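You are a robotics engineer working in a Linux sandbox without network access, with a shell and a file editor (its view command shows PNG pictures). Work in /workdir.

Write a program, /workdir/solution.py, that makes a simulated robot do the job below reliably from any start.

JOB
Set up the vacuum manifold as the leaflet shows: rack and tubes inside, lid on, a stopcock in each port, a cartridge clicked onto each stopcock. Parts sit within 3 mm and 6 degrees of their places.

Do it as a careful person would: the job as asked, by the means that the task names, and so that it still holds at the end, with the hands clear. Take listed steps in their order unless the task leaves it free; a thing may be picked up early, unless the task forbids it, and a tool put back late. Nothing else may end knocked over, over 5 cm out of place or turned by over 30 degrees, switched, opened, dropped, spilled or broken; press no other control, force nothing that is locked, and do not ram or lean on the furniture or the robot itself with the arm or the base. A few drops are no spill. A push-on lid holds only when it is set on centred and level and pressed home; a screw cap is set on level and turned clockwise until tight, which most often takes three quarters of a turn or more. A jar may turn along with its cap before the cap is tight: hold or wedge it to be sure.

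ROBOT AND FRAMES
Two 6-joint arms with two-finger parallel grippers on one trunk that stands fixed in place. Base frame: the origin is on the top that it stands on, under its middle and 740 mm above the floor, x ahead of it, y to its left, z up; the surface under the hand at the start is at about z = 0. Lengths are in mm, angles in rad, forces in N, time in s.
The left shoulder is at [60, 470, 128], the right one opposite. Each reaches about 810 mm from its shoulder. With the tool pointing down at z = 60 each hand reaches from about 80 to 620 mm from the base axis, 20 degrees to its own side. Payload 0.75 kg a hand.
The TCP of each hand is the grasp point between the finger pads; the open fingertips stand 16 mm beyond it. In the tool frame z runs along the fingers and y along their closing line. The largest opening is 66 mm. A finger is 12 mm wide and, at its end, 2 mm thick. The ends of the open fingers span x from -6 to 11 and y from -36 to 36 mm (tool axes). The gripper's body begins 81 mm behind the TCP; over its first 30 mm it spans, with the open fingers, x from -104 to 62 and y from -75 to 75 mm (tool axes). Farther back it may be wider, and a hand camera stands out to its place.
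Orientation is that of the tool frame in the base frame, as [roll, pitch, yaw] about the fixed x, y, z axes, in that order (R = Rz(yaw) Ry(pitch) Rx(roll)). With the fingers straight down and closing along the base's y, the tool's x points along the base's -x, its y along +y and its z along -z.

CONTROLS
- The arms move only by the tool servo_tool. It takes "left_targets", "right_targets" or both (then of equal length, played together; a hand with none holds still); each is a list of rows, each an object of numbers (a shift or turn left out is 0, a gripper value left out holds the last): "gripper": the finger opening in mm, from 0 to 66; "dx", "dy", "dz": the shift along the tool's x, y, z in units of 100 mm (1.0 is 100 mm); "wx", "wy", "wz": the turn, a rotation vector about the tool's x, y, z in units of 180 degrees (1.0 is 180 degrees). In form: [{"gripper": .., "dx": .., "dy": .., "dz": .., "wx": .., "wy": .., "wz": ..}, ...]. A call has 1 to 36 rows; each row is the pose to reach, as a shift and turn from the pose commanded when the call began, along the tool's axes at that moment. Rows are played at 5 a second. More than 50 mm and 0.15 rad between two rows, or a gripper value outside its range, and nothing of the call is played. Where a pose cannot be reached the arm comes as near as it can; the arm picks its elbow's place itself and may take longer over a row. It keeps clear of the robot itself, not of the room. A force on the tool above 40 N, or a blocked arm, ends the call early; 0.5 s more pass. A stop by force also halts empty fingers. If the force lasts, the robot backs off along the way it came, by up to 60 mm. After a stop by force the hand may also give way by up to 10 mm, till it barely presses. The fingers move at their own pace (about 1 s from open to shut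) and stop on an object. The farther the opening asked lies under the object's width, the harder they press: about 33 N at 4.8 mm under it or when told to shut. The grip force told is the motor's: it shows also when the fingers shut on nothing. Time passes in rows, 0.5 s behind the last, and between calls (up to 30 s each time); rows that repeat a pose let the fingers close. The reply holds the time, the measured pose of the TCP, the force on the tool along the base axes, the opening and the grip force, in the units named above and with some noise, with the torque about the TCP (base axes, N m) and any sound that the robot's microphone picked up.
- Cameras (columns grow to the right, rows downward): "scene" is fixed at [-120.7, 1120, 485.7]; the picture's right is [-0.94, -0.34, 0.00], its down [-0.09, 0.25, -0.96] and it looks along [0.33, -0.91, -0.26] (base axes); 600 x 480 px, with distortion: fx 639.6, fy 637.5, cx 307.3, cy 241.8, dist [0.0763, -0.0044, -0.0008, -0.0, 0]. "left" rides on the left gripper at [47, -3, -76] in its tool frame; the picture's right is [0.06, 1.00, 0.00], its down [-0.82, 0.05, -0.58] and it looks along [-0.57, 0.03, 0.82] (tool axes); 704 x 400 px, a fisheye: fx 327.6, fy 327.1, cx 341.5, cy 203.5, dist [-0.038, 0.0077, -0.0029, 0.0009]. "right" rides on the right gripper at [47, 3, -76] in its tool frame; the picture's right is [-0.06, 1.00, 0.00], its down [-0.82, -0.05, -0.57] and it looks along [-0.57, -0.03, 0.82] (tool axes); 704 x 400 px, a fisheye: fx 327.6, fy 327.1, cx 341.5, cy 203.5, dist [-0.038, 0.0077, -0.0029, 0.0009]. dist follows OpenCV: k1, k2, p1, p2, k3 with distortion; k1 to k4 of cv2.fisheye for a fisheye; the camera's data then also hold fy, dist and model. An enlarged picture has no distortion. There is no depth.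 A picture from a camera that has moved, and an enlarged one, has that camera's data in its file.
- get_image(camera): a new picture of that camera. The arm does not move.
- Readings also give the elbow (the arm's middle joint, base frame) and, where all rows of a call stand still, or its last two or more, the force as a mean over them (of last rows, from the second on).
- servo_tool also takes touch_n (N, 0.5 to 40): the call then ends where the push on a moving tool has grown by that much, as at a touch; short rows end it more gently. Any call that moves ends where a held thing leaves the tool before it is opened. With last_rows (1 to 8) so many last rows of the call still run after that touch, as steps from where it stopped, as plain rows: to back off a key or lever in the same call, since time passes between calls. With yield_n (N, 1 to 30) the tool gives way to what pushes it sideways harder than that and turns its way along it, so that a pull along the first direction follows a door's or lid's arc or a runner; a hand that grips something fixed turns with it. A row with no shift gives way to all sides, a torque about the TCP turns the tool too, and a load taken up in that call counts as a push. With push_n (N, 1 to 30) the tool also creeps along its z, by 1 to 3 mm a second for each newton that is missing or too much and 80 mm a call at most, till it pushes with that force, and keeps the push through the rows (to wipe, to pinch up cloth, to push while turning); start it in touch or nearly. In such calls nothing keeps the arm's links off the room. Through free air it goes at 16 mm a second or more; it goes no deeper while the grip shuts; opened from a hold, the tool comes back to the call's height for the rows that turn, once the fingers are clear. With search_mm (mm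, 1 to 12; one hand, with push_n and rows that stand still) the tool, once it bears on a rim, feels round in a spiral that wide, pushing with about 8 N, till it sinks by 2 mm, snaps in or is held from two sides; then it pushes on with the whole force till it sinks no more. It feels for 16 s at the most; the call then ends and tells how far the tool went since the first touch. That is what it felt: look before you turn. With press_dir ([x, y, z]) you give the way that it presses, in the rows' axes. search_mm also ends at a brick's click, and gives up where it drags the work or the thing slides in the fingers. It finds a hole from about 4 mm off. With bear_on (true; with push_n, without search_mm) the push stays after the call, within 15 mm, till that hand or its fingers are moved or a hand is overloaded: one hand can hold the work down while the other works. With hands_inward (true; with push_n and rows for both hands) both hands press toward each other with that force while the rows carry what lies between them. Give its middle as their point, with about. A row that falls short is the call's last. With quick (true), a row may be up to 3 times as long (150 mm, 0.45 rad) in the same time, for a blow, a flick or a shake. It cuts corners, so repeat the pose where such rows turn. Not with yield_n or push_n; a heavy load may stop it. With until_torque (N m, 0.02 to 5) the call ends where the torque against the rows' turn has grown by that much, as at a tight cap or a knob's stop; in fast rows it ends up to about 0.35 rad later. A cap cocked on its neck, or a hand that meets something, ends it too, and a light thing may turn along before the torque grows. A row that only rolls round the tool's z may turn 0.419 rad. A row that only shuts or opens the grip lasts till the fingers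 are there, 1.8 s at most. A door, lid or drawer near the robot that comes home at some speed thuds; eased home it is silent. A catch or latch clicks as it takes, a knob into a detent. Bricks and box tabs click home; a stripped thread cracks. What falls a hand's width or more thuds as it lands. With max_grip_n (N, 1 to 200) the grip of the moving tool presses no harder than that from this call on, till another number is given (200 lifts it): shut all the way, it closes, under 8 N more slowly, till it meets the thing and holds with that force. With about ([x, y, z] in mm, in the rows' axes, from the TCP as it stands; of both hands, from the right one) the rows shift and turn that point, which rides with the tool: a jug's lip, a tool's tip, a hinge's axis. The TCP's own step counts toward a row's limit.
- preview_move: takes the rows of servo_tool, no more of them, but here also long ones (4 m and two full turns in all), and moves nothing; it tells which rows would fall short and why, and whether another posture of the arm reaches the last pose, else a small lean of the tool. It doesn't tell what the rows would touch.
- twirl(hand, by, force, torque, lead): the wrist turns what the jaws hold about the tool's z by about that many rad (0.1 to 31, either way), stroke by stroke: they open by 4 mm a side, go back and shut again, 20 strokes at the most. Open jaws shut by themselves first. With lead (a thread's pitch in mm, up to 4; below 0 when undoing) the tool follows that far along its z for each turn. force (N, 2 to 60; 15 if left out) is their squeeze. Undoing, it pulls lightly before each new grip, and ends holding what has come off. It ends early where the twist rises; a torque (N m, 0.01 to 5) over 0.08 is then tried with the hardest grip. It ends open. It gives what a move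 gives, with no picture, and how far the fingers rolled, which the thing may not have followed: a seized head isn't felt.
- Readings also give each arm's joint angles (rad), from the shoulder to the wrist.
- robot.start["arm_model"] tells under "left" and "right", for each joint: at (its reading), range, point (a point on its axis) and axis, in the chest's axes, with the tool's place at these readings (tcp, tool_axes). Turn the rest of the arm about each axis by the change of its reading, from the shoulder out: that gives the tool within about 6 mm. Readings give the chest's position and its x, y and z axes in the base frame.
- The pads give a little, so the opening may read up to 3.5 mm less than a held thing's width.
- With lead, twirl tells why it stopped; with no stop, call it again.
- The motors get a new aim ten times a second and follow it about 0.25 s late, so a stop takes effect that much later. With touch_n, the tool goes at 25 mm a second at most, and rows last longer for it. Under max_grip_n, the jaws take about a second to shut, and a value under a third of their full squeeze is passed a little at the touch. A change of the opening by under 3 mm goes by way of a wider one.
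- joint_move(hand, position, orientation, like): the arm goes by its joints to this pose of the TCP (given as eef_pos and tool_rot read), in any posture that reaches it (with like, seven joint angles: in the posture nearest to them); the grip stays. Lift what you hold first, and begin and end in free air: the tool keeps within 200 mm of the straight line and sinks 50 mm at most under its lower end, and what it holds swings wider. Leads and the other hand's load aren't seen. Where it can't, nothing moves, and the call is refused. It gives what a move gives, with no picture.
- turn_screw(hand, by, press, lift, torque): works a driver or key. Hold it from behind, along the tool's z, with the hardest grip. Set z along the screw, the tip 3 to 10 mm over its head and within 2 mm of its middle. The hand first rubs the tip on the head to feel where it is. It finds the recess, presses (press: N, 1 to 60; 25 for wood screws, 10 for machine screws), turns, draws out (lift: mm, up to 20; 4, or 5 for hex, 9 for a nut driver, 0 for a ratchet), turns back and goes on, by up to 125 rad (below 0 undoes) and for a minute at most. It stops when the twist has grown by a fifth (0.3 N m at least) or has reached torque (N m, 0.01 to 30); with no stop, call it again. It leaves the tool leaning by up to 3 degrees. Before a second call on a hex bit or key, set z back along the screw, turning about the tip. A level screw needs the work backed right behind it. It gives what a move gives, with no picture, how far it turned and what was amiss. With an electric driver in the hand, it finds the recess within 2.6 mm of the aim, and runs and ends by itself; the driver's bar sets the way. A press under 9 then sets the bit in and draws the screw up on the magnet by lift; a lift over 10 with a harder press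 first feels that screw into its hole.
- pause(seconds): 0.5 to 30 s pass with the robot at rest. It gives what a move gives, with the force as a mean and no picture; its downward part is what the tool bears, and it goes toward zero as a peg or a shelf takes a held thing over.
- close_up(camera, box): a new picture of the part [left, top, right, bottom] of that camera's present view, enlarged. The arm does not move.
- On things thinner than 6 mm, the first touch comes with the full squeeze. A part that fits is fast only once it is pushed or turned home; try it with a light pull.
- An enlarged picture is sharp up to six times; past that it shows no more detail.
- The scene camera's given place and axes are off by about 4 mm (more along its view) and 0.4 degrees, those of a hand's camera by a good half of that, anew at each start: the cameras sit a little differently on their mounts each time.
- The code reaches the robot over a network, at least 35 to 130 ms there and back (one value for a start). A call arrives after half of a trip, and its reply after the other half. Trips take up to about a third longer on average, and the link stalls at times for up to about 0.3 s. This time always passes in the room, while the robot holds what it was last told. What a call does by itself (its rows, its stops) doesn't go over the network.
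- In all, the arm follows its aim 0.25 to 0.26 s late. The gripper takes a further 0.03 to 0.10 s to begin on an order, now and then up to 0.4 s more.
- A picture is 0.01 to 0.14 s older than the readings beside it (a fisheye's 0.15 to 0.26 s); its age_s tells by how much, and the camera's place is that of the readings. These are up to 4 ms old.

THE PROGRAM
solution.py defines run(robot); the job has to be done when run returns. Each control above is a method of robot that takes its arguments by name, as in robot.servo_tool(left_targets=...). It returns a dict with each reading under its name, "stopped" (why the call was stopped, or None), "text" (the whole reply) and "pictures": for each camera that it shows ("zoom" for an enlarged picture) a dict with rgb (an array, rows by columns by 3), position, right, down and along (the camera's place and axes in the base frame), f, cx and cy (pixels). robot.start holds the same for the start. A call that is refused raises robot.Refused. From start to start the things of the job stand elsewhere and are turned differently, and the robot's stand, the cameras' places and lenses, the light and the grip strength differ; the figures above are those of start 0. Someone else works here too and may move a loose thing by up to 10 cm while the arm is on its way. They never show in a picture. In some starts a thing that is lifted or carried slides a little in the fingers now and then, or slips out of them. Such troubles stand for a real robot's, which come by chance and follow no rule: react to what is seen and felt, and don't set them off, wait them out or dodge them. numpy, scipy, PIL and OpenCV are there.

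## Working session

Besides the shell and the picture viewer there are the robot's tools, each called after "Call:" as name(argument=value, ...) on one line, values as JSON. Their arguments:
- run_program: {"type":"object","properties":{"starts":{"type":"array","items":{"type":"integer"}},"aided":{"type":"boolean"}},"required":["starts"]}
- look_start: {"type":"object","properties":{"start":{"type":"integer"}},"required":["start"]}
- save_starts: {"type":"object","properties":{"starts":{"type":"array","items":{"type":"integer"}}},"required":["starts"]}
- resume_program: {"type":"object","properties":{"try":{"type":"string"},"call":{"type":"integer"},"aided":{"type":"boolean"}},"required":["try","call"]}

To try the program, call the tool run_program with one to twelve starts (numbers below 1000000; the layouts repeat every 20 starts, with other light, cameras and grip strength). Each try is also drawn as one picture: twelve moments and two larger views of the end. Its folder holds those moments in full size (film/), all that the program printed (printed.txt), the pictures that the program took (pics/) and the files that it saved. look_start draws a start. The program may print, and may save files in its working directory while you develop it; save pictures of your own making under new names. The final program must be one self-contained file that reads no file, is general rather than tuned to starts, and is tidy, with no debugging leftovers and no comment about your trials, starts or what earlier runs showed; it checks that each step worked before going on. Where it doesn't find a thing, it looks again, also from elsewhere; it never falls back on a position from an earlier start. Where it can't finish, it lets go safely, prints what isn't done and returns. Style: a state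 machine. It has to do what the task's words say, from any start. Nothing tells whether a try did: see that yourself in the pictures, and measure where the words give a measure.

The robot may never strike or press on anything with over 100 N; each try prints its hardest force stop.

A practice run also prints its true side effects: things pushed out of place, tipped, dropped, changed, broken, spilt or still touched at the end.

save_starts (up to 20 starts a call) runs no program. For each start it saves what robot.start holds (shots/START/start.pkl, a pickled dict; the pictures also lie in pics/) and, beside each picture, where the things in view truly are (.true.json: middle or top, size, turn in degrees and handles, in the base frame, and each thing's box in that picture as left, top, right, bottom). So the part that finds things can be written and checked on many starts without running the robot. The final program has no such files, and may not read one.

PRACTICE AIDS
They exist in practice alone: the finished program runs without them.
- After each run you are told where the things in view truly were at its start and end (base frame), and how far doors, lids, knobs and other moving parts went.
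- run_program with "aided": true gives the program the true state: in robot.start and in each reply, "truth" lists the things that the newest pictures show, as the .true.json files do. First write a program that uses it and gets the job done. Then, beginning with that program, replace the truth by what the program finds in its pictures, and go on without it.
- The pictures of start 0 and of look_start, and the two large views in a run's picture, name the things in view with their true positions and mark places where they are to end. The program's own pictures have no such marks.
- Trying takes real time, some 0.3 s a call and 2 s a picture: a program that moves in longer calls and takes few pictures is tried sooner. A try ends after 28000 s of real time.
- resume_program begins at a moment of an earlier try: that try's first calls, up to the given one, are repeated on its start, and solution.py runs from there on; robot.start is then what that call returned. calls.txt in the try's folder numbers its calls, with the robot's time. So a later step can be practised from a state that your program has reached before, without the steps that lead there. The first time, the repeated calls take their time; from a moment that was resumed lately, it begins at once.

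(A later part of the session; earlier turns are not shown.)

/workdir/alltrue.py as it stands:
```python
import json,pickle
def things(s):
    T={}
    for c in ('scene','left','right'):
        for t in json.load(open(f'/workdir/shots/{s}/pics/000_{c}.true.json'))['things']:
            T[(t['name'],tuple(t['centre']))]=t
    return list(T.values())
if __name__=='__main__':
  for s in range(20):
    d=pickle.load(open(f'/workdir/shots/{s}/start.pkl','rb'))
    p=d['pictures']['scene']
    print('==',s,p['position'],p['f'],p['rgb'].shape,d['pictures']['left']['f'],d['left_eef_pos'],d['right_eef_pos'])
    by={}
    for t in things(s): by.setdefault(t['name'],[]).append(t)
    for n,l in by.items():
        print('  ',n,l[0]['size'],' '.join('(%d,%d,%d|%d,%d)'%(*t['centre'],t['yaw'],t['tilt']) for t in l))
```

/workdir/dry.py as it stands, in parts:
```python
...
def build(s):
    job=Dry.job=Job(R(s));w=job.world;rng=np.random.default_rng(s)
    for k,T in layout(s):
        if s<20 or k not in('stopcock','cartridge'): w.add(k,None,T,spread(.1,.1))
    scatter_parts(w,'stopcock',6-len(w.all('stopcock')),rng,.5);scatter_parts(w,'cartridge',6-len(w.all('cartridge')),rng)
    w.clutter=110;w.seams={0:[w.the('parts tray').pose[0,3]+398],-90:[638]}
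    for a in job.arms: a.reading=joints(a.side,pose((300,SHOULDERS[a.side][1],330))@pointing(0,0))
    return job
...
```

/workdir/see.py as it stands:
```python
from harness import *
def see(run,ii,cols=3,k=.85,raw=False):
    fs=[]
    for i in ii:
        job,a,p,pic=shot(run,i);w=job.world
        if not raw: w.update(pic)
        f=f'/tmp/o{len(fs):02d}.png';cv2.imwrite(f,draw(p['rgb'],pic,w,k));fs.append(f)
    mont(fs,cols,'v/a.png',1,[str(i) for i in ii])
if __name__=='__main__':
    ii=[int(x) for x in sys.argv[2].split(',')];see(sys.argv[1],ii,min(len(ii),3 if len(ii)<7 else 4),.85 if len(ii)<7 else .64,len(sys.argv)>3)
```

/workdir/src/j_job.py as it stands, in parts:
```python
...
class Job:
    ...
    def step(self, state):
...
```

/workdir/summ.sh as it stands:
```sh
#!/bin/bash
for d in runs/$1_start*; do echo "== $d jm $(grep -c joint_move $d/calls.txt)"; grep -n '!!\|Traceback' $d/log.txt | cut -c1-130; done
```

Call:
run_program(starts=[202,222,237,234,204,205,206,207], aided=true)

```text
start 202: the program ran to its end; ended at 484 s after 240 calls; force stops 0; side effects: none; picture: runs/041_start202/film.png
truly, at the start (base frame, mm): vacuum tank middle [190.0, -66.0, 61.0], turned -174.0 degrees; collection rack middle [250.0, 270.0, 52.0], turned -90.0 degrees; collection tube middle [365.0, 332.0, 49.0], turned -90.0 degrees; collection tube middle [365.0, 270.0, 49.0], turned -90.0 degrees; collection tube middle [365.0, 208.0, 49.0], turned -90.0 degrees; collection tube middle [450.0, 332.0, 49.0], turned -90.0 degrees; collection tube middle [450.0, 270.0, 49.0], turned -90.0 degrees; collection tube middle [450.0, 208.0, 49.0], turned -90.0 degrees; manifold lid middle [245.0, -280.0, 24.0], turned -90.0 degrees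; stopcock middle [482.0, -42.0, 19.0], turned 29.0 degrees; stopcock middle [420.0, -30.0, 19.0], turned 145.0 degrees; stopcock middle [138.0, -303.0, 5.0], turned -85.0 degrees; stopcock middle [131.0, -284.0, 19.0], turned 72.0 degrees; stopcock middle [332.0, -249.0, 23.0], turned -17.0 degrees; stopcock middle [447.0, -467.0, 19.0], turned 56.0 degrees; extraction cartridge middle [416.0, 39.0, 9.0], turned -5.0 degrees
truly, at the end (base frame, mm): vacuum tank middle [245.0, -40.0, 61.0], turned -172.0 degrees; collection rack middle [495.0, 129.0, 57.0], turned -108.0 degrees; collection tube middle [365.0, 332.0, 49.0], turned -90.0 degrees; collection tube middle [365.0, 270.0, 49.0], turned -90.0 degrees; collection tube middle [365.0, 208.0, 49.0], turned -90.0 degrees; collection tube middle [450.0, 332.0, 49.0], turned -90.0 degrees; collection tube middle [450.0, 270.0, 49.0], turned -90.0 degrees; collection tube middle [450.0, 208.0, 49.0], turned -90.0 degrees; manifold lid middle [245.0, -280.0, 24.0], turned -90.0 degrees; stopcock middle [481.0, -17.0, 5.0], turned -161.0 degrees; stopcock middle [420.0, -30.0, 19.0], turned 145.0 degrees; stopcock middle [138.0, -303.0, 5.0], turned -85.0 degrees; stopcock middle [131.0, -284.0, 19.0], turned 72.0 degrees; stopcock middle [332.0, -249.0, 23.0], turned -17.0 degrees; stopcock middle [447.0, -467.0, 19.0], turned 56.0 degrees; extraction cartridge middle [416.0, 39.0, 9.0], turned -5.0 degrees
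cpu 40 [0, 0, 0, 0, 0] troubles 21

start 222: the program ran to its end; ended at 1347 s after 639 calls; force stops 0; side effects: none; picture: runs/041_start222/film.png
truly, at the start (base frame, mm): vacuum tank middle [190.0, -66.0, 61.0], turned -174.0 degrees; collection rack middle [250.0, 270.0, 52.0], turned -90.0 degrees; collection tube middle [365.0, 332.0, 49.0], turned -90.0 degrees; collection tube middle [365.0, 270.0, 49.0], turned -90.0 degrees; collection tube middle [365.0, 208.0, 49.0], turned -90.0 degrees; collection tube middle [450.0, 332.0, 49.0], turned -90.0 degrees; collection tube middle [450.0, 270.0, 49.0], turned -90.0 degrees; collection tube middle [450.0, 208.0, 49.0], turned -90.0 degrees; manifold lid middle [245.0, -280.0, 24.0], turned -90.0 degrees; stopcock middle [482.0, -42.0, 19.0], turned 29.0 degrees; stopcock middle [420.0, -30.0, 19.0], turned 145.0 degrees; stopcock middle [138.0, -303.0, 5.0], turned -85.0 degrees; stopcock middle [131.0, -284.0, 19.0], turned 72.0 degrees; stopcock middle [332.0, -249.0, 23.0], turned -17.0 degrees; stopcock middle [447.0, -467.0, 19.0], turned 56.0 degrees; extraction cartridge middle [416.0, 39.0, 9.0], turned -5.0 degrees
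truly, at the end (base frame, mm): vacuum tank middle [190.0, -66.0, 61.0], turned -174.0 degrees; collection rack middle [191.0, -76.0, 63.0], turned 6.0 degrees; collection tube middle [214.0, -75.0, 64.0], turned -95.0 degrees; collection tube middle [170.0, -79.0, 64.0], turned -94.0 degrees; collection tube middle [140.0, -81.0, 64.0], turned -94.0 degrees; collection tube middle [110.0, -85.0, 64.0], turned 106.0 degrees; collection tube middle [274.0, -69.0, 64.0], turned 76.0 degrees; collection tube middle [244.0, -71.0, 64.0], turned -125.0 degrees; manifold lid middle [190.0, -77.0, 134.0], turned 6.0 degrees; stopcock middle [212.0, -71.0, 151.0], turned -174.0 degrees; stopcock middle [272.0, -65.0, 151.0], turned -172.0 degrees; stopcock middle [168.0, -75.0, 151.0], turned -173.0 degrees; stopcock middle [242.0, -68.0, 151.0], turned -173.0 degrees; stopcock middle [138.0, -78.0, 151.0], turned -176.0 degrees; extraction cartridge middle [139.0, -82.0, 198.0], turned -146.0 degrees; extraction cartridge middle [169.0, -79.0, 198.0], turned 150.0 degrees
cpu 102 [1, 6, 1, 6, 6] troubles 1

start 237: the program ran to its end; ended at 1362 s after 607 calls; force stops 0; side effects: none; picture: runs/041_start237/film.png
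truly, at the start (base frame, mm): vacuum tank middle [304.0, 16.0, 61.0], turned -87.0 degrees; collection rack middle [200.0, 270.0, 52.0], turned -90.0 degrees; collection tube middle [315.0, 332.0, 49.0], turned -90.0 degrees; collection tube middle [315.0, 270.0, 49.0], turned -90.0 degrees; collection tube middle [315.0, 208.0, 49.0], turned -90.0 degrees; collection tube middle [400.0, 332.0, 49.0], turned -90.0 degrees; collection tube middle [400.0, 270.0, 49.0], turned -90.0 degrees; collection tube middle [400.0, 208.0, 49.0], turned -90.0 degrees; manifold lid middle [195.0, -280.0, 24.0], turned -90.0 degrees; stopcock middle [189.0, 35.0, 19.0], turned -109.0 degrees; stopcock middle [434.0, -173.0, 23.0], turned -179.0 degrees; stopcock middle [425.0, 49.0, 19.0], turned 109.0 degrees; stopcock middle [477.0, -436.0, 19.0], turned 90.0 degrees; stopcock middle [93.0, -226.0, 7.0], turned 86.0 degrees; stopcock middle [276.0, -228.0, 23.0], turned -11.0 degrees; extraction cartridge middle [284.0, -430.0, 8.0], turned 55.0 degrees
truly, at the end (base frame, mm): vacuum tank middle [304.0, 16.0, 61.0], turned -87.0 degrees; collection rack middle [313.0, 18.0, 63.0], turned 93.0 degrees; collection tube middle [311.0, 41.0, 64.0], turned -177.0 degrees; collection tube middle [314.0, -3.0, 64.0], turned -177.0 degrees; collection tube middle [309.0, 101.0, 64.0], turned -177.0 degrees; collection tube middle [319.0, -64.0, 64.0], turned -177.0 degrees; collection tube middle [317.0, -34.0, 64.0], turned -177.0 degrees; collection tube middle [311.0, 71.0, 64.0], turned -167.0 degrees; manifold lid middle [314.0, 16.0, 134.0], turned 93.0 degrees; stopcock middle [305.0, 98.0, 151.0], turned -87.0 degrees; stopcock middle [314.0, -66.0, 151.0], turned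 -87.0 degrees; stopcock middle [307.0, 68.0, 151.0], turned -86.0 degrees; stopcock middle [311.0, -6.0, 151.0], turned -88.0 degrees; stopcock middle [308.0, 38.0, 151.0], turned -87.0 degrees; stopcock middle [313.0, -36.0, 151.0], turned -87.0 degrees; extraction cartridge middle [318.0, -66.0, 198.0], turned 33.0 degrees
cpu 90 [1, 6, 1, 6, 6] troubles 0

start 234: the program ran to its end; ended at 1492 s after 730 calls; force stops 0; side effects: none; picture: runs/041_start234/film.png
truly, at the start (base frame, mm): vacuum tank middle [266.0, -11.0, 61.0], turned 166.0 degrees; collection rack middle [180.0, 247.0, 52.0], turned -85.0 degrees; collection tube middle [290.0, 318.0, 49.0], turned -85.0 degrees; collection tube middle [295.0, 256.0, 49.0], turned -85.0 degrees; collection tube middle [300.0, 195.0, 49.0], turned -85.0 degrees; collection tube middle [374.0, 325.0, 49.0], turned -85.0 degrees; collection tube middle [380.0, 264.0, 49.0], turned -85.0 degrees; collection tube middle [385.0, 202.0, 49.0], turned -85.0 degrees; manifold lid middle [245.0, -280.0, 24.0], turned -90.0 degrees; stopcock middle [285.0, -435.0, 19.0], turned -139.0 degrees; stopcock middle [417.0, -144.0, 19.0], turned 127.0 degrees; stopcock middle [487.0, -20.0, 19.0], turned -136.0 degrees; stopcock middle [391.0, -193.0, 23.0], turned -7.0 degrees; stopcock middle [521.0, -343.0, 19.0], turned 34.0 degrees; stopcock middle [392.0, -250.0, 11.0], turned -144.0 degrees; extraction cartridge middle [86.0, -225.0, 9.0], turned -122.0 degrees
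truly, at the end (base frame, mm): vacuum tank middle [266.0, -11.0, 61.0], turned 166.0 degrees; collection rack middle [264.0, -20.0, 63.0], turned -14.0 degrees; collection tube middle [315.0, -33.0, 64.0], turned -104.0 degrees; collection tube middle [285.0, -25.0, 64.0], turned -104.0 degrees; collection tube middle [185.0, 1.0, 64.0], turned -104.0 degrees; collection tube middle [343.0, -40.0, 64.0], turned -115.0 degrees; collection tube middle [243.0, -15.0, 64.0], turned -105.0 degrees; collection tube middle [214.0, -8.0, 64.0], turned -105.0 degrees; manifold lid middle [264.0, -21.0, 134.0], turned -14.0 degrees; stopcock middle [345.0, -37.0, 151.0], turned 165.0 degrees; stopcock middle [244.0, -12.0, 151.0], turned 168.0 degrees; stopcock middle [286.0, -22.0, 151.0], turned 165.0 degrees; stopcock middle [315.0, -30.0, 151.0], turned 165.0 degrees; stopcock middle [214.0, -4.0, 151.0], turned 166.0 degrees; stopcock middle [185.0, 3.0, 151.0], turned 166.0 degrees; extraction cartridge middle [185.0, 0.0, 198.0], turned -57.0 degrees
cpu 117 [1, 6, 1, 6, 6] troubles 2

start 204: the program ran to its end; ended at 1409 s after 675 calls; force stops 0; side effects: none; picture: runs/041_start204/film.png
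truly, at the start (base frame, mm): vacuum tank middle [333.0, 7.0, 61.0], turned -173.0 degrees; collection rack middle [181.0, 258.0, 52.0], turned -96.0 degrees; collection tube middle [302.0, 307.0, 49.0], turned -96.0 degrees; collection tube middle [295.0, 245.0, 49.0], turned -96.0 degrees; collection tube middle [288.0, 184.0, 49.0], turned -96.0 degrees; collection tube middle [386.0, 297.0, 49.0], turned -96.0 degrees; collection tube middle [380.0, 236.0, 49.0], turned -96.0 degrees; collection tube middle [373.0, 174.0, 49.0], turned -96.0 degrees; manifold lid middle [245.0, -280.0, 24.0], turned -90.0 degrees; stopcock middle [120.0, -135.0, 19.0], turned -70.0 degrees; stopcock middle [531.0, -397.0, 12.0], turned 85.0 degrees; stopcock middle [412.0, -96.0, 19.0], turned -167.0 degrees; stopcock middle [487.0, -26.0, 19.0], turned -56.0 degrees; stopcock middle [406.0, -301.0, 23.0], turned -155.0 degrees; stopcock middle [322.0, -156.0, 19.0], turned -49.0 degrees; extraction cartridge middle [405.0, -242.0, 12.0], turned -23.0 degrees
truly, at the end (base frame, mm): vacuum tank middle [333.0, 7.0, 61.0], turned -173.0 degrees; collection rack middle [333.0, -2.0, 63.0], turned 7.0 degrees; collection tube middle [282.0, -9.0, 64.0], turned -103.0 degrees; collection tube middle [311.0, -5.0, 64.0], turned -84.0 degrees; collection tube middle [251.0, -11.0, 64.0], turned -83.0 degrees; collection tube middle [415.0, 8.0, 64.0], turned -104.0 degrees; collection tube middle [384.0, 4.0, 64.0], turned -84.0 degrees; collection tube middle [355.0, 1.0, 64.0], turned -84.0 degrees; manifold lid middle [333.0, -4.0, 134.0], turned 7.0 degrees; stopcock middle [281.0, -6.0, 151.0], turned -170.0 degrees; stopcock middle [414.0, 9.0, 151.0], turned -175.0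 degrees; stopcock middle [311.0, -3.0, 151.0], turned -174.0 degrees; stopcock middle [354.0, 3.0, 151.0], turned -175.0 degrees; stopcock middle [384.0, 6.0, 151.0], turned -173.0 degrees; stopcock middle [251.0, -9.0, 151.0], turned -174.0 degrees; extraction cartridge middle [385.0, 2.0, 198.0], turned 51.0 degrees
cpu 117 [1, 6, 1, 6, 6] troubles 0

start 205: the program ran to its end; ended at 1415 s after 686 calls; force stops 0; side effects: none; picture: runs/041_start205/film.png
truly, at the start (base frame, mm): vacuum tank middle [280.0, 8.0, 61.0], turned -89.0 degrees; collection rack middle [184.0, 273.0, 52.0], turned -93.0 degrees; collection tube middle [302.0, 329.0, 49.0], turned -93.0 degrees; collection tube middle [299.0, 267.0, 49.0], turned -93.0 degrees; collection tube middle [295.0, 205.0, 49.0], turned -93.0 degrees; collection tube middle [387.0, 324.0, 49.0], turned -93.0 degrees; collection tube middle [383.0, 262.0, 49.0], turned -93.0 degrees; collection tube middle [380.0, 200.0, 49.0], turned -93.0 degrees; manifold lid middle [195.0, -280.0, 24.0], turned -90.0 degrees; stopcock middle [120.0, -13.0, 19.0], turned 52.0 degrees; stopcock middle [423.0, -22.0, 19.0], turned -27.0 degrees; stopcock middle [434.0, -112.0, 19.0], turned -177.0 degrees; stopcock middle [73.0, -213.0, 19.0], turned -131.0 degrees; stopcock middle [174.0, -15.0, 19.0], turned -160.0 degrees; stopcock middle [120.0, -212.0, 19.0], turned -31.0 degrees; extraction cartridge middle [378.0, -270.0, 41.0], turned 28.0 degrees
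truly, at the end (base frame, mm): vacuum tank middle [280.0, 8.0, 61.0], turned -89.0 degrees; collection rack middle [289.0, 9.0, 63.0], turned -89.0 degrees; collection tube middle [288.0, 31.0, 64.0], turned -179.0 degrees; collection tube middle [289.0, -13.0, 64.0], turned -169.0 degrees; collection tube middle [288.0, 61.0, 64.0], turned -159.0 degrees; collection tube middle [290.0, -73.0, 64.0], turned 171.0 degrees; collection tube middle [290.0, -43.0, 64.0], turned -179.0 degrees; collection tube middle [289.0, 90.0, 64.0], turned -179.0 degrees; manifold lid middle [289.0, 8.0, 134.0], turned -89.0 degrees; stopcock middle [284.0, 89.0, 151.0], turned -89.0 degrees; stopcock middle [285.0, 29.0, 151.0], turned -87.0 degrees; stopcock middle [286.0, -74.0, 151.0], turned -90.0 degrees; stopcock middle [286.0, -45.0, 151.0], turned -87.0 degrees; stopcock middle [284.0, 59.0, 151.0], turned -90.0 degrees; stopcock middle [285.0, -14.0, 151.0], turned -89.0 degrees; extraction cartridge middle [289.0, -14.0, 198.0], turned -9.0 degrees
cpu 107 [1, 6, 1, 6, 6] troubles 5

start 206: the program ran to its end; ended at 1487 s after 686 calls; force stops 0; side effects: none; picture: runs/041_start206/film.png
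truly, at the start (base frame, mm): vacuum tank middle [484.0, -46.0, 61.0], turned 101.0 degrees; collection rack middle [302.0, 215.0, 52.0], turned -89.0 degrees; collection tube middle [416.0, 278.0, 49.0], turned -89.0 degrees; collection tube middle [417.0, 216.0, 49.0], turned -89.0 degrees; collection tube middle [418.0, 154.0, 49.0], turned -89.0 degrees; collection tube middle [501.0, 279.0, 49.0], turned -89.0 degrees; collection tube middle [502.0, 217.0, 49.0], turned -89.0 degrees; collection tube middle [503.0, 155.0, 49.0], turned -89.0 degrees; manifold lid middle [328.0, -335.0, 24.0], turned 93.0 degrees; stopcock middle [361.0, -151.0, 19.0], turned -26.0 degrees; stopcock middle [226.0, -312.0, 19.0], turned 136.0 degrees; stopcock middle [467.0, -519.0, 19.0], turned 177.0 degrees; stopcock middle [195.0, -265.0, 19.0], turned -150.0 degrees; stopcock middle [502.0, -538.0, 19.0], turned 3.0 degrees; stopcock middle [563.0, -460.0, 19.0], turned -105.0 degrees; extraction cartridge middle [322.0, -122.0, 9.0], turned -176.0 degrees
truly, at the end (base frame, mm): vacuum tank middle [484.0, -46.0, 61.0], turned 101.0 degrees; collection rack middle [475.0, -49.0, 63.0], turned 101.0 degrees; collection tube middle [465.0, 3.0, 64.0], turned 0.0 degrees; collection tube middle [471.0, -26.0, 64.0], turned -29.0 degrees; collection tube middle [480.0, -71.0, 64.0], turned 171.0 degrees; collection tube middle [459.0, 32.0, 64.0], turned 151.0 degrees; manifold lid middle [474.0, -48.0, 134.0], turned 101.0 degrees; stopcock middle [468.0, 3.0, 151.0], turned 100.0 degrees; stopcock middle [474.0, -26.0, 151.0], turned 101.0 degrees; stopcock middle [493.0, -129.0, 151.0], turned 101.0 degrees; stopcock middle [462.0, 33.0, 151.0], turned 99.0 degrees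; stopcock middle [487.0, -99.0, 151.0], turned 104.0 degrees; stopcock middle [482.0, -69.0, 151.0], turned 99.0 degrees; extraction cartridge middle [459.0, 32.0, 198.0], turned -84.0 degrees; extraction cartridge middle [489.0, -129.0, 198.0], turned 19.0 degrees; extraction cartridge middle [479.0, -70.0, 198.0], turned -77.0 degrees
cpu 94 [1, 6, 1, 6, 6] troubles 0

start 207: the program ran to its end; ended at 1436 s after 693 calls; force stops 0; side effects: none; picture: runs/041_start207/film.png
truly, at the start (base frame, mm): vacuum tank middle [226.0, 6.0, 61.0], turned -60.0 degrees; collection rack middle [252.0, 269.0, 52.0], turned -90.0 degrees; collection tube middle [366.0, 332.0, 49.0], turned -90.0 degrees; collection tube middle [367.0, 270.0, 49.0], turned -90.0 degrees; collection tube middle [367.0, 208.0, 49.0], turned -90.0 degrees; collection tube middle [451.0, 333.0, 49.0], turned -90.0 degrees; collection tube middle [452.0, 271.0, 49.0], turned -90.0 degrees; collection tube middle [452.0, 209.0, 49.0], turned -90.0 degrees; manifold lid middle [245.0, -280.0, 24.0], turned -90.0 degrees; stopcock middle [475.0, 100.0, 19.0], turned 100.0 degrees; stopcock middle [546.0, -429.0, 19.0], turned -5.0 degrees; stopcock middle [491.0, -128.0, 19.0], turned 95.0 degrees; stopcock middle [418.0, -149.0, 12.0], turned 76.0 degrees; stopcock middle [368.0, -68.0, 19.0], turned -55.0 degrees; stopcock middle [498.0, -240.0, 23.0], turned 28.0 degrees; extraction cartridge middle [461.0, -59.0, 9.0], turned 69.0 degrees
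truly, at the end (base frame, mm): vacuum tank middle [226.0, 6.0, 61.0], turned -60.0 degrees; collection rack middle [235.0, 10.0, 63.0], turned 119.0 degrees; collection tube middle [210.0, 54.0, 64.0], turned -151.0 degrees; collection tube middle [224.0, 28.0, 64.0], turned -170.0 degrees; collection tube middle [196.0, 81.0, 64.0], turned -151.0 degrees; collection tube middle [276.0, -62.0, 64.0], turned -165.0 degrees; collection tube middle [246.0, -10.0, 64.0], turned -151.0 degrees; collection tube middle [261.0, -36.0, 64.0], turned -151.0 degrees; manifold lid middle [235.0, 10.0, 134.0], turned -60.0 degrees; stopcock middle [220.0, 27.0, 151.0], turned -60.0 degrees; stopcock middle [272.0, -63.0, 151.0], turned -62.0 degrees; stopcock middle [257.0, -37.0, 151.0], turned -61.0 degrees; stopcock middle [190.0, 79.0, 151.0], turned -59.0 degrees; stopcock middle [242.0, -11.0, 151.0], turned -60.0 degrees; stopcock middle [206.0, 53.0, 151.0], turned -61.0 degrees; extraction cartridge middle [260.0, -35.0, 198.0], turned 72.0 degrees
cpu 109 [1, 6, 1, 6, 6] troubles 3
```

```bash
cd /workdir; cat v/dry41.txt; ./summ.sh 041; grep -v "TEXT.*head pan" runs/041_start202/log.txt | awk '/FOUND/{f=1} f' | cut -c1-230 | head -90
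```

```text
20 OK 39 sr8>st sl21>tb cl7>tb cl22>tb
21 OK 17 sr22>tb cr6>tb
22 OK 18 sl8>tb cl6>tb
23 OK 20 sr7>tb cl11>tb
24 OK 56 sr16>st sr11>tb sl7>tb sr7>tb sl11>tb sl7>tb sl7>tb sl9>st cr7>tb cl7>tb cr6>tb
Traceback (most recent call last):
  File "/workdir/dry.py", line 51, in wrapped
    try: return state()
                ~~~~~^^
  File "/workdir/src/j_job.py", line 84, in survey
    self.hands.survey()
    ~~~~~~~~~~~~~~~~~^^
  File "/workdir/src/h_eye.py", line 84, in survey
    self.scan(arm)
    ~~~~~~~~~^^^^^
  File "/workdir/src/h_eye.py", line 96, in scan
    self.world.discover(picture)
    ~~~~~~~~~~~~~~~~~~~^^^^^^^^^
  File "/workdir/src/f_world.py", line 192, in discover
    back, free = inverse(picture.arm.lens.pose), picture.free
                         ^^^^^^^^^^^
AttributeError: 'NoneType' object has no attribute 'arm'

== runs/041_start202 jm 24
40:!! carry: no clear way for the left arm
44:!! carry: no clear way for the left arm
48:!! carry: no clear way for the left arm
52:!! carry: no clear way for the left arm
56:!! carry: no clear way for the left arm
60:!! carry: no clear way for the left arm
64:!! carry: no clear way for the left arm
68:!! carry: no clear way for the left arm
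72:!! carry: no clear way for the left arm
76:!! carry: no clear way for the left arm
80:!! carry: no clear way for the left arm
84:!! carry: no clear way for the left arm
88:!! carry: no clear way for the left arm
92:!! carry: no clear way for the left arm
96:!! carry: no clear way for the left arm
100:!! carry: no clear way for the left arm
104:!! carry: no clear way for the left arm
109:!! carry: no clear way for the left arm
114:!! carry: no clear way for the left arm
119:!! carry: no clear way for the left arm
129:!! miss: the rack did not show where it was
133:!! not done: 1 of 1 rack(s) not seen in place
134:!! not done: 6 of 6 tube(s) not seen in place
135:!! not done: 1 of 1 lid(s) not seen in place
136:!! not done: 6 of 6 stopcock(s) not seen in place
137:!! not done: 6 of 6 cartridge(s) not seen in place
== runs/041_start204 jm 2
== runs/041_start205 jm 9
38:!! press: the rack has missed its seat
45:!! press: the rack has missed its seat
52:!! press: the rack has missed its seat
276:!! grasp: the fingers did not get round the cartridge
284:!! miss: the cartridge did not show where it was
== runs/041_start206 jm 3
118:!! the tube did not go in
== runs/041_start207 jm 9
127:!! lift: the right arm stopped: stopped in row 13 (right hand): the held thing left the tool; the commanded pose is now the me
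131:!! miss: the lid did not show where it was
218:!! miss: the stopcock did not show where it was
== runs/041_start222 jm 4
28:!! miss: the rack did not show where it was
== runs/041_start234 jm 5
259:!! close_in: the cartridge is not in front of the fingers
277:!! miss: the cartridge did not show where it was
== runs/041_start237 jm 2
FOUND [1, 1, 1, 1, 1, 1, 6, 5, 6]{0: [740, 744, 740, 744, 742, 744, 744], -90: [639, 637, 639, 637]}
c60 p24 140s choose 
c60 p24 145s inspect tank-2(c0.0l0.1s8) pT+8 lid+8 rack+6
c62 p25 145s choose 
c62 p25 148s inspect tank-2(c0.0l0.0s9) lid+8 pT+8 rack+7
c64 p26 148s choose == rack at (249.4 270.4 52.2) left cost 3.5 tilt 15 seat (0.0 0.0 14.5) 
c64 p26 163s approach (0.5 -0.7 69.7)(0.1 -0.0 -0.1) gap 26.0 rack+7
c69 p27 166s close_in (0.7 -0.1 24.0)(0.1 0.2 -0.1) gap 26.0 rack+7
c71 p28 171s grasp (-0.3 -0.1 -0.0)(0.1 0.1 0.2) gap 14.8 
c73 p28 176s lift (0.2 0.1 -0.2)(0.0 0.0 0.1) gap 14.8 rack*+8
c75 p29 184s carry (-118.7 -128.7 179.7)(3.8 36.6 23.9) rack*+9 tank-2(c0.1l0.1s1) rack*+8 tank-2(c0.2l0.1s5)
c79 p31 236s find_owner cpu8 rack*+8 rack*+8 rack*+8 rack*-7(c0.4l0.4s0) lid+8 tT+9 rack*+6 rack*+6 rack*+7 lid+9 rack*+6 rack*-6(c0.4l0.4s0) lid+9 rack*-6(c0.4l0.4s3) tT-1(c0.1l0.1s0) tT-2(c0.2l0.1s0)
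c104 p43 236s give_up 
c104 p43 237s recover 
c105 p43 242s lift (-81.8 42.2 257.6)(0.3 -35.0 -12.2) gap 14.8 rack-3(c0.3l0.0s4) rack-4(c0.5l0.0s3)
!! carry: no clear way for the left arm
c108 p45 242s carry (-218.1 -292.4 -14.6)(0.0 -0.0 -143.5) 
c108 p45 244s recover 
c109 p45 249s lift (-99.5 44.2 304.0)(0.2 -35.0 -11.9) gap 14.8 rack-4(c0.5l0.0s6) rack-3(c0.5l0.0s6)
!! carry: no clear way for the left arm
c112 p47 250s carry (-218.1 -292.4 -14.6)(0.0 -0.0 -143.5) 
c113 p47 251s recover 
c114 p47 256s lift (-111.4 42.8 351.7)(0.3 -34.6 -12.1) gap 14.8 rack-4(c0.5l0.0s4) rack-4(c0.4l0.0s8)
!! carry: no clear way for the left arm
c117 p49 258s carry (-218.1 -292.4 -14.6)(0.0 -0.0 -143.5) 
c118 p49 259s recover 
c119 p49 263s lift (-163.3 50.3 347.9)(1.3 -37.4 -10.4) gap 14.8 rack-4(c0.6l0.0s10) rack-3(c0.4l0.0s9)
!! carry: no clear way for the left arm
c122 p51 265s carry (-218.1 -292.4 -14.6)(0.0 -0.0 -143.5) 
c123 p51 266s recover 
c124 p51 271s lift (-161.6 29.2 340.3)(4.0 -36.3 -9.1) gap 14.8 rack-4(c0.6l0.0s10) rack-5(c0.6l0.0s10)
!! carry: no clear way for the left arm
c127 p53 273s carry (-218.1 -292.4 -14.6)(0.0 -0.0 -143.5) 
c128 p53 274s recover 
c129 p53 278s lift (-163.6 9.6 331.5)(6.6 -35.6 -7.6) gap 14.8 rack-3(c0.4l0.0s7) rack-2(c0.1l0.1s4)
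!! carry: no clear way for the left arm
c132 p55 280s carry (-218.1 -292.4 -14.6)(0.0 -0.0 -143.5) 
c133 p55 281s recover 
c134 p55 286s lift (-162.2 -8.4 320.1)(9.3 -34.5 -5.5) gap 14.8 rack-2(c0.1l0.0s7) rack-2(c0.2l0.1s2)
!! carry: no clear way for the left arm
c137 p57 301s carry (-218.1 -292.4 -14.6)(0.0 -0.0 -143.5) pT-1(c0.1l0.1s0) cartr-2(c0.0l0.1s4)
c141 p58 302s recover 
c142 p58 307s lift (-76.3 -154.7 -456.3)(-15.3 -137.5 17.3) gap 14.8 
!! carry: no clear way for the left arm
c145 p60 308s carry (-218.1 -292.4 -14.6)(0.0 -0.0 -143.5) 
c146 p60 309s recover 
c147 p60 314s lift (-118.3 -157.4 -483.5)(-15.2 -137.3 17.0) gap 14.8 
!! carry: no clear way for the left arm
c150 p62 318s carry (-218.1 -292.4 -14.6)(0.0 -0.0 -143.5) 
c153 p63 319s recover 
c154 p63 323s lift (65.2 -221.9 -317.0)(14.9 166.5 -54.1) gap 14.8 leafl-4(c0.4l0.0s0) leafl-3(c0.3l0.1s0)
!! carry: no clear way for the left arm
c157 p65 325s carry (-218.1 -292.4 -14.6)(0.0 -0.0 -143.5) 
c158 p65 326s recover 
c159 p65 330s lift (54.3 -248.7 -357.6)(15.0 166.3 -53.8) gap 14.8 
!! carry: no clear way for the left arm
c162 p67 332s carry (-218.1 -292.4 -14.6)(0.0 -0.0 -143.5) 
c163 p67 333s recover 
c164 p67 337s lift (42.0 -274.1 -397.4)(15.3 166.4 -53.6) gap 14.8 
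!! carry: no clear way for the left arm
c167 p69 339s carry (-218.1 -292.4 -14.6)(0.0 -0.0 -143.5) 
c168 p69 340s recover 
c169 p69 344s lift (31.6 -300.6 -438.7)(15.0 166.1 -53.5) gap 14.8 
!! carry: no clear way for the left arm
c172 p71 346s carry (-218.1 -292.4 -14.6)(0.0 -0.0 -143.5) 
c173 p71 347s recover 
c174 p71 351s lift (22.7 -327.0 -477.1)(14.7 166.0 -53.7) gap 14.8 
!! carry: no clear way for the left arm
c177 p73 352s carry (-218.1 -292.4 -14.6)(0.0 -0.0 -143.5) 
c178 p73 353s recover 
c179 p73 358s lift (12.5 -353.2 -516.5)(14.5 166.0 -53.8) gap 14.8 
!! carry: no clear way for the left arm
c182 p75 359s carry (-218.1 -292.4 -14.6)(0.0 -0.0 -143.5) 
c183 p75 360s recover 
c184 p75 365s lift (-31.6 -357.6 -542.2)(-17.6 -169.8 53.2) gap 14.8 
!! carry: no clear way for the left arm
c187 p77 366s carry (-218.1 -292.4 -14.6)(0.0 -0.0 -143.5) 
c188 p77 367s recover 
c189 p77 372s lift (-87.1 -341.1 -546.4)(-21.1 -162.4 48.3) gap 14.8 
!! carry: no clear way for the left arm
c192 p79 373s carry (-218.1 -292.4 -14.6)(0.0 -0.0 -143.5) 
c193 p79 373s give_up 
c193 p79 374s recover 
c194 p79 379s lift (-138.9 -322.9 -549.2)(-23.7 -155.6 43.8) gap 14.8 
!! carry: no clear way for the left arm
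c197 p81 380s carry (-218.1 -292.4 -14.6)(0.0 -0.0 -143.5) 
c198 p81 380s give_up 
c198 p81 381s recover 
c199 p81 386s lift (-189.6 -309.8 -555.8)(-25.1 -150.5 40.7) gap 14.8 
!! carry: no clear way for the left arm
```

View /workdir/runs/041_start202/film.png

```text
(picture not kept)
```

```bash
cd /workdir && grep -v "TEXT.*head pan" runs/041_start205/log.txt | sed -n '22,62p;268,290p' | cut -c1-200; echo; grep -v "TEXT.*head pan" runs/041_start207/log.txt | sed -n '120,140p;210,224p' | cut -c1-200
```

```text
c60 p24 163s search cartr+9 pT+8 cartr+10
c62 p25 169s search stopc+8 lid+10
c64 p26 169s search 
FOUND [1, 1, 1, 1, 1, 1, 6, 6, 6]{0: [690, 694, 694, 690, 694], -90: [635, 637, 639, 639]}
c64 p26 169s choose 
c64 p26 178s inspect tank+7 rack+6 lid+8 stopc+9 stopc+6
c67 p27 178s choose 
c67 p27 181s inspect tank+7 stopc+7
c69 p28 181s choose == rack at (180.4 273.6 51.6) left cost 2.3 tilt 0 seat (0.0 0.0 14.5) 
c69 p28 193s approach (-0.8 1.4 69.5)(-0.1 -0.3 0.1) gap 23.8 rack+10 tank+9
c74 p29 195s close_in (0.5 0.9 24.9)(-0.1 -0.1 0.0) gap 23.8 rack+9
c76 p30 200s grasp (1.3 -0.2 0.6)(0.1 0.2 -0.1) gap 13.5 
c78 p30 204s lift (0.7 0.1 1.0)(-0.0 -0.1 -0.1) gap 13.5 rack*+9 tube+9 tT+9
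c80 p31 215s carry (1.3 -2.3 123.7)(-0.1 -0.1 -0.1) rack*+10 tank+7 rack*+8 tank+9 leafl+7 rack*+9 tank+8
c86 p34 217s align (-1.4 -0.2 114.9)(-0.1 0.2 -0.1) rack*+9
c88 p35 232s insert (13.8 2.5 37.7)(1.6 -4.5 -0.2) 
!! press: the rack has missed its seat
c92 p35 234s press (13.5 2.2 37.8)(1.4 -4.3 -0.1) rack*-1(c0.0l0.0s3) stopc+6 stopc+9
c95 p36 236s recover 
c96 p36 243s lift (1.0 -0.0 0.9)(0.0 0.0 -0.1) gap 13.3 rack*-1(c0.0l0.0s0) rack*-2(c0.1l0.1s7)
c99 p38 255s carry (-2.3 1.6 129.7)(0.0 -0.3 0.2) rack*-2(c0.1l0.0s0) tank+8 rack*-2(c0.1l0.0s0) tank-7(c0.1l0.5s0) rack*-4(c0.4l0.1s4)
c106 p41 258s align (-1.5 0.3 117.9)(0.0 -0.2 0.1) rack*-4(c0.5l0.1s5) tank+8
c108 p42 273s insert (10.5 4.7 36.2)(1.6 -3.7 0.0) 
!! press: the rack has missed its seat
c111 p42 276s press (11.9 5.0 36.4)(1.7 -4.2 0.2) rack*-3(c0.3l0.1s13) stopc+9 stopc+10 tank+7
c114 p43 277s recover 
c115 p43 284s lift (1.0 -0.0 0.8)(0.0 0.0 -0.1) gap 13.3 rack*-2(c0.1l0.0s4) tank+6 rack*-3(c0.4l0.1s10) tank+7
c118 p45 295s carry (0.2 0.7 125.0)(0.1 -0.1 0.2) rack*-4(c0.5l0.1s6) tank+8 rack*-4(c0.5l0.1s2) tank+9 rack*-5(c0.6l0.1s5) tank+7
c125 p48 297s align (-0.4 0.1 115.1)(-0.0 0.1 0.1) rack*-5(c0.5l0.1s9)
c127 p49 312s insert (10.1 3.8 35.6)(1.6 -3.6 -0.1) 
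!! press: the rack has missed its seat
c130 p49 314s press (10.4 3.9 35.9)(1.6 -3.8 0.0) rack*-2(c0.1l0.1s0) stopc+9 stopc+10
c133 p50 316s recover 
c134 p50 322s lift (1.0 0.0 0.8)(0.0 0.0 -0.1) gap 13.2 rack*-4(c0.5l0.1s14) rack*-1(c0.0l0.0s0)
c137 p52 332s carry (-11.9 0.1 131.3)(-0.7 9.0 -0.0) rack*-8(c0.9l0.1s8) tank+8 rack*-5(c0.6l0.0s2) tank+7 rack*+8 tank+9
c144 p55 336s align (-1.3 -0.3 115.3)(-0.1 0.3 0.1) rack*+8 tank+9
c146 p56 351s insert (2.3 -1.5 1.9)(-0.3 -0.4 -0.1) 
c149 p56 353s press (-1.5 -0.1 2.8)(0.5 -0.5 -0.1) rack*+9 stopc+9 stopc+8
c152 p57 358s right (-1.6 -0.7 1.2)(0.2 -0.1 -0.2) 
c153 p57 360s press (-1.9 -0.2 1.0)(0.3 -0.2 -0.1) rack*+9 stopc+9 stopc+9
c156 p58 364s right (-1.6 -0.9 2.1)(0.1 0.1 -0.2) 
c583 p190 1205s insert (-1.1 -0.7 4.0)(-0.1 0.6 -0.1) 
    TEXT 588 heard: snap
c587 p190 1209s press (0.2 -0.4 -0.1)(0.4 -0.3 -0.7) cartr*+8 cartr+9 lid+9 stopc+7 stopc+6
c590 p191 1214s release (-0.0 0.0 -0.0)(0.0 -0.0 -0.7) 
c592 p191 1214s check (-0.0 0.0 0.1)(-0.1 -0.2 -0.7) cartr+9 cartr+9 lid+9 stopc+7 stopc+8 stopc+8
c593 p192 1214s choose == cartridge at (356.4 -217.7 13.1) right cost 8.2 tilt 78 seat (0.0 0.0 28.7) 
c593 p192 1225s approach (0.7 1.6 71.0)(-0.1 0.1 -0.1) gap 25.5 cartr+9 cartr+9 pT+9
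c597 p193 1228s close_in (-0.5 -0.3 25.1)(-0.1 0.0 0.1) gap 25.5 cartr+9 cartr+9
!! grasp: the fingers did not get round the cartridge
c599 p194 1231s grasp (12.0 5.8 8.8)(-1.6 1.7 0.8) gap 25.5 
c600 p194 1235s recover 
c601 p194 1235s search 
c601 p194 1235s choose == cartridge at (356.3 -217.8 13.1) right cost 8.3 tilt 78 seat (0.0 0.0 28.7) 
c601 p194 1239s approach (-2.6 13.3 71.5)(72.0 4.8 -12.2) gap 65.6 cartr-2(c0.1l0.1s4) cartr-4(c0.4l0.2s16) pT+10
c605 p195 1239s choose == cartridge at (376.4 -269.5 41.5) right cost 3.2 tilt 45 seat (0.0 0.0 28.7) 
c605 p195 1249s approach (1.2 -0.6 70.6)(0.0 -0.0 -0.1) gap 65.6 cartr-2(c0.0l0.1s3) cartr+9 pT+7 cartr+9 pT+7 cartr-3(c0.0l0.1s5) cartr+9 cartr+10
!! miss: the cartridge did not show where it was
c609 p197 1253s miss cartr-4(c0.4l0.2s8) cartr+9 cartr+9 pT+9
c611 p198 1253s recover 
c611 p198 1253s search 
c611 p198 1253s choose == cartridge at (342.0 -214.2 12.5) right cost 14.1 tilt 78 seat (0.0 0.0 28.7) 
c611 p198 1263s approach (0.2 2.7 70.4)(-0.3 0.1 -0.1) gap 21.0 cartr+9 cartr+9 pT+9
c616 p199 1265s close_in (-2.1 0.3 25.2)(-0.1 -0.1 -0.1) gap 21.0 cartr+9

c253 p84 528s inspect tank+7 rack+10 tube+9 tube+10 tube+9 tube+10 tube+8 tube+8 cartr+7 lid+8 tT-5(c0.5l0.1s3)
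c255 p85 528s choose == lid at (245.4 -280.4 24.3) right cost 2.3 tilt 0 seat (0.0 0.0 114.0) 
c255 p85 537s approach (-1.0 0.1 71.0)(-0.1 0.1 -0.2) gap 41.8 lid+9
c259 p86 540s close_in (-0.6 -0.1 25.5)(0.0 0.0 -0.1) gap 41.8 lid+9 tank-5(c0.5l0.3s1)
c261 p87 545s grasp (-0.9 -0.2 -1.1)(0.4 -0.3 -0.0) gap 31.7 
    STOP stopped in row 13 (right hand): the held thing left the tool; the commanded pose is now the measured one
    TEXT 264 stopped in row 13 (right hand): the held thing left the tool; the commanded pose is now the measured one
!! lift: the right arm stopped: stopped in row 13 (right hand): the held thing left the tool; the commanded pose is now the measured one
c263 p87 548s lift (-0.9 -0.2 -1.1)(0.4 -0.3 -0.0) gap 0.0 
c264 p87 549s recover 
c265 p87 554s dropped 
!! miss: the lid did not show where it was
c267 p87 565s miss lid+9 cartr+7 pT+8
c272 p88 565s recover 
c272 p88 565s search 
c272 p88 565s choose == lid at (246.2 -280.4 23.5) right cost 2.7 tilt 0 seat (0.0 0.0 114.0) 
c272 p88 578s approach (-2.4 -0.6 71.7)(0.1 -0.4 0.1) gap 41.5 lid+9
c279 p89 581s close_in (0.0 -1.2 25.1)(0.3 0.0 0.0) gap 41.5 lid+8
c281 p90 586s grasp (0.0 -0.1 1.1)(0.1 -0.1 0.1) gap 31.7 
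c283 p90 590s lift (0.7 -0.1 1.1)(0.1 -0.2 0.1) gap 31.7 lid*+8
c285 p91 600s carry (1.7 -0.6 25.6)(-0.1 -0.1 -0.0) lid*+8 lid*+8 rack+9 tank+7 tube+9 tube+10 tube+10 tube+8 tube+8 tube+9 lid*+8
c429 p137 898s approach (-1.0 0.0 68.6)(0.3 0.0 0.1) gap 19.8 stopc+8
c433 p138 900s close_in (0.3 0.4 25.4)(0.1 0.2 0.2) gap 19.8 stopc+8
c435 p139 905s grasp (-0.6 -0.2 0.2)(-0.0 -0.1 0.3) gap 10.4 
c437 p139 909s lift (-0.9 -0.6 -0.1)(1.1 0.7 0.8) gap 10.4 stopc*+8
c439 p140 917s carry (-2.5 -2.9 18.6)(0.2 -0.2 -0.1) stopc*+8
c441 p141 920s lay (0.2 -2.7 -1.1)(-0.4 -0.1 0.0) 
c442 p141 925s release (0.6 -1.4 0.1)(-0.2 -0.2 0.1) 
c444 p141 925s check (0.6 -1.4 0.1)(-0.2 -0.2 0.1) stopc-6(c0.3l0.2s2) stopc-6(c0.1l0.2s1)
!! miss: the stopcock did not show where it was
c446 p143 929s miss stopc-5(c0.1l0.1s1)
c449 p144 929s recover 
c449 p144 929s search 
c449 p144 929s choose 
c449 p144 933s survey pT+7 tank+7
c452 p145 946s search 
```

```bash
cd /workdir && cat > q.py <<'EOT'
import dry
from dry import *
job=build(25);state=job.choose
while state and state.__name__!='survey':
    n=state.__name__;state=job.step(state)
    if n=='choose' and job.move: print(job.move.part.kind,job.move.part.middle,job.move.seat.final,round(job.move.cost,1))
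print([(t.kind,t.middle,bool(t.seat)) for t in job.world.things if t.kind in MARKS])
EOT
OMP_NUM_THREADS=1 timeout 500 python q.py
```

```text
[('stopcock', array([341.05, -69.34,   6.69]), False), ('stopcock', array([ 369.85, -421.97,   18.47]), False), ('stopcock', array([146.4 ,  11.43,   6.24]), False), ('stopcock', array([  92.74, -303.46,    5.9 ]), False), ('stopcock', array([389.22,  38.01,   6.27]), False), ('stopcock', array([  83.7 , -196.3 ,   18.47]), False), ('cartridge', array([194.1 , -98.82,   8.9 ]), False), ('cartridge', array([104.1 , -94.12,   8.9 ]), False), ('cartridge', array([ 589.81, -282.72,    8.9 ]), False), ('cartridge', array([107.57, 131.64,   8.9 ]), False), ('cartridge', array([372.06, -45.76,   8.9 ]), False), ('cartridge', array([272.4 , -74.24,   8.9 ]), False)]
```

```bash
cd /workdir && cat ev.py; SRC=/workdir/snap/041 python ev.py 041_start205 30 58 1; SRC=/workdir/snap/041 python see.py 041_start205 33,34,35,36,38,41,42,54
```

```text
"estimate against truth, through a run: rack in tank"
from harness import *
def tp(t,k):
    R=turned(Z,t['yaw']*DEG);return pose(t['centre'])@R@pose((0,10*(k=='tank'),0))
def trace(run,i0=0,i1=999,step=1):
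    last={}
    for i in range(i0,i1):
        f=f'runs/{run}/st/t{i:03d}.pkl';g=f'runs/{run}/st/p{i+1:03d}.pkl'
        if not os.path.exists(g): break
        if os.path.exists(f):
            for t in pickle.load(open(f,'rb')): last[t['name']]=t
        if i%step: continue
        job=restore(g)[0];w=job.world;tank,rack=w.the('tank'),w.the('rack')
        if not tank or 'vacuum tank' not in last: continue
        T=tp(last['vacuum tank'],'tank');o=f'{i} tank err {r1((inverse(T)@tank.pose)[:3,3]+(0,0,61))} {(heading((inverse(T)@tank.pose)[:3,0]))/DEG:.1f}'
        if rack and rack.seat:
            M,S=rack.expected(tank);o+=f' rack est {r1(M[:3,3]-(0,0,14.5))} sd {r1(np.sqrt(np.diag(S))[:3])} true {r1((inverse(T)@tp(last["collection rack"],"rack"))[:2,3])}'
        print(o)
if __name__=='__main__': trace(sys.argv[1],*map(int,sys.argv[2:]))
30 tank err (-0.6 -2.5 0.0) -0.0
31 tank err (-0.7 -2.4 0.0) -0.0
32 tank err (-3.2 -1.8 0.0) 0.2
33 tank err (-3.2 -1.9 0.0) 0.2
34 tank err (-3.2 -1.9 0.0) 0.2
35 tank err (-3.5 -2.4 0.0) 0.1
36 tank err (-3.5 -2.4 0.0) 0.1
37 tank err (-3.5 -2.4 0.0) 0.1
38 tank err (-2.6 -2.8 0.0) 0.2
39 tank err (-2.6 -2.8 0.0) 0.2
40 tank err (-2.6 -2.8 0.0) 0.2
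41 tank err (-2.7 -2.8 0.0) 0.2
42 tank err (-2.6 -3.1 0.0) 0.0
43 tank err (-2.6 -3.1 0.0) 0.1
44 tank err (-2.6 -3.1 0.0) 0.0
45 tank err (-0.8 -2.9 0.0) 0.2
46 tank err (-2.4 -2.1 0.0) -0.0
47 tank err (-2.4 -2.1 0.0) -0.0
48 tank err (-2.4 -2.1 0.0) -0.0
49 tank err (-2.4 -2.1 0.0) -0.0
50 tank err (-2.4 -2.1 0.0) -0.0
51 tank err (-2.4 -2.1 0.0) -0.0
52 tank err (-2.1 -2.3 0.0) 0.0
53 tank err (-2.0 -2.4 0.0) 0.0
54 tank err (-2.0 -2.4 0.0) -0.0
55 tank err (-2.0 -2.4 0.0) -0.0
56 tank err (-2.0 -2.5 0.0) -0.0
57 tank err (-2.0 -2.4 0.0) -0.0
```

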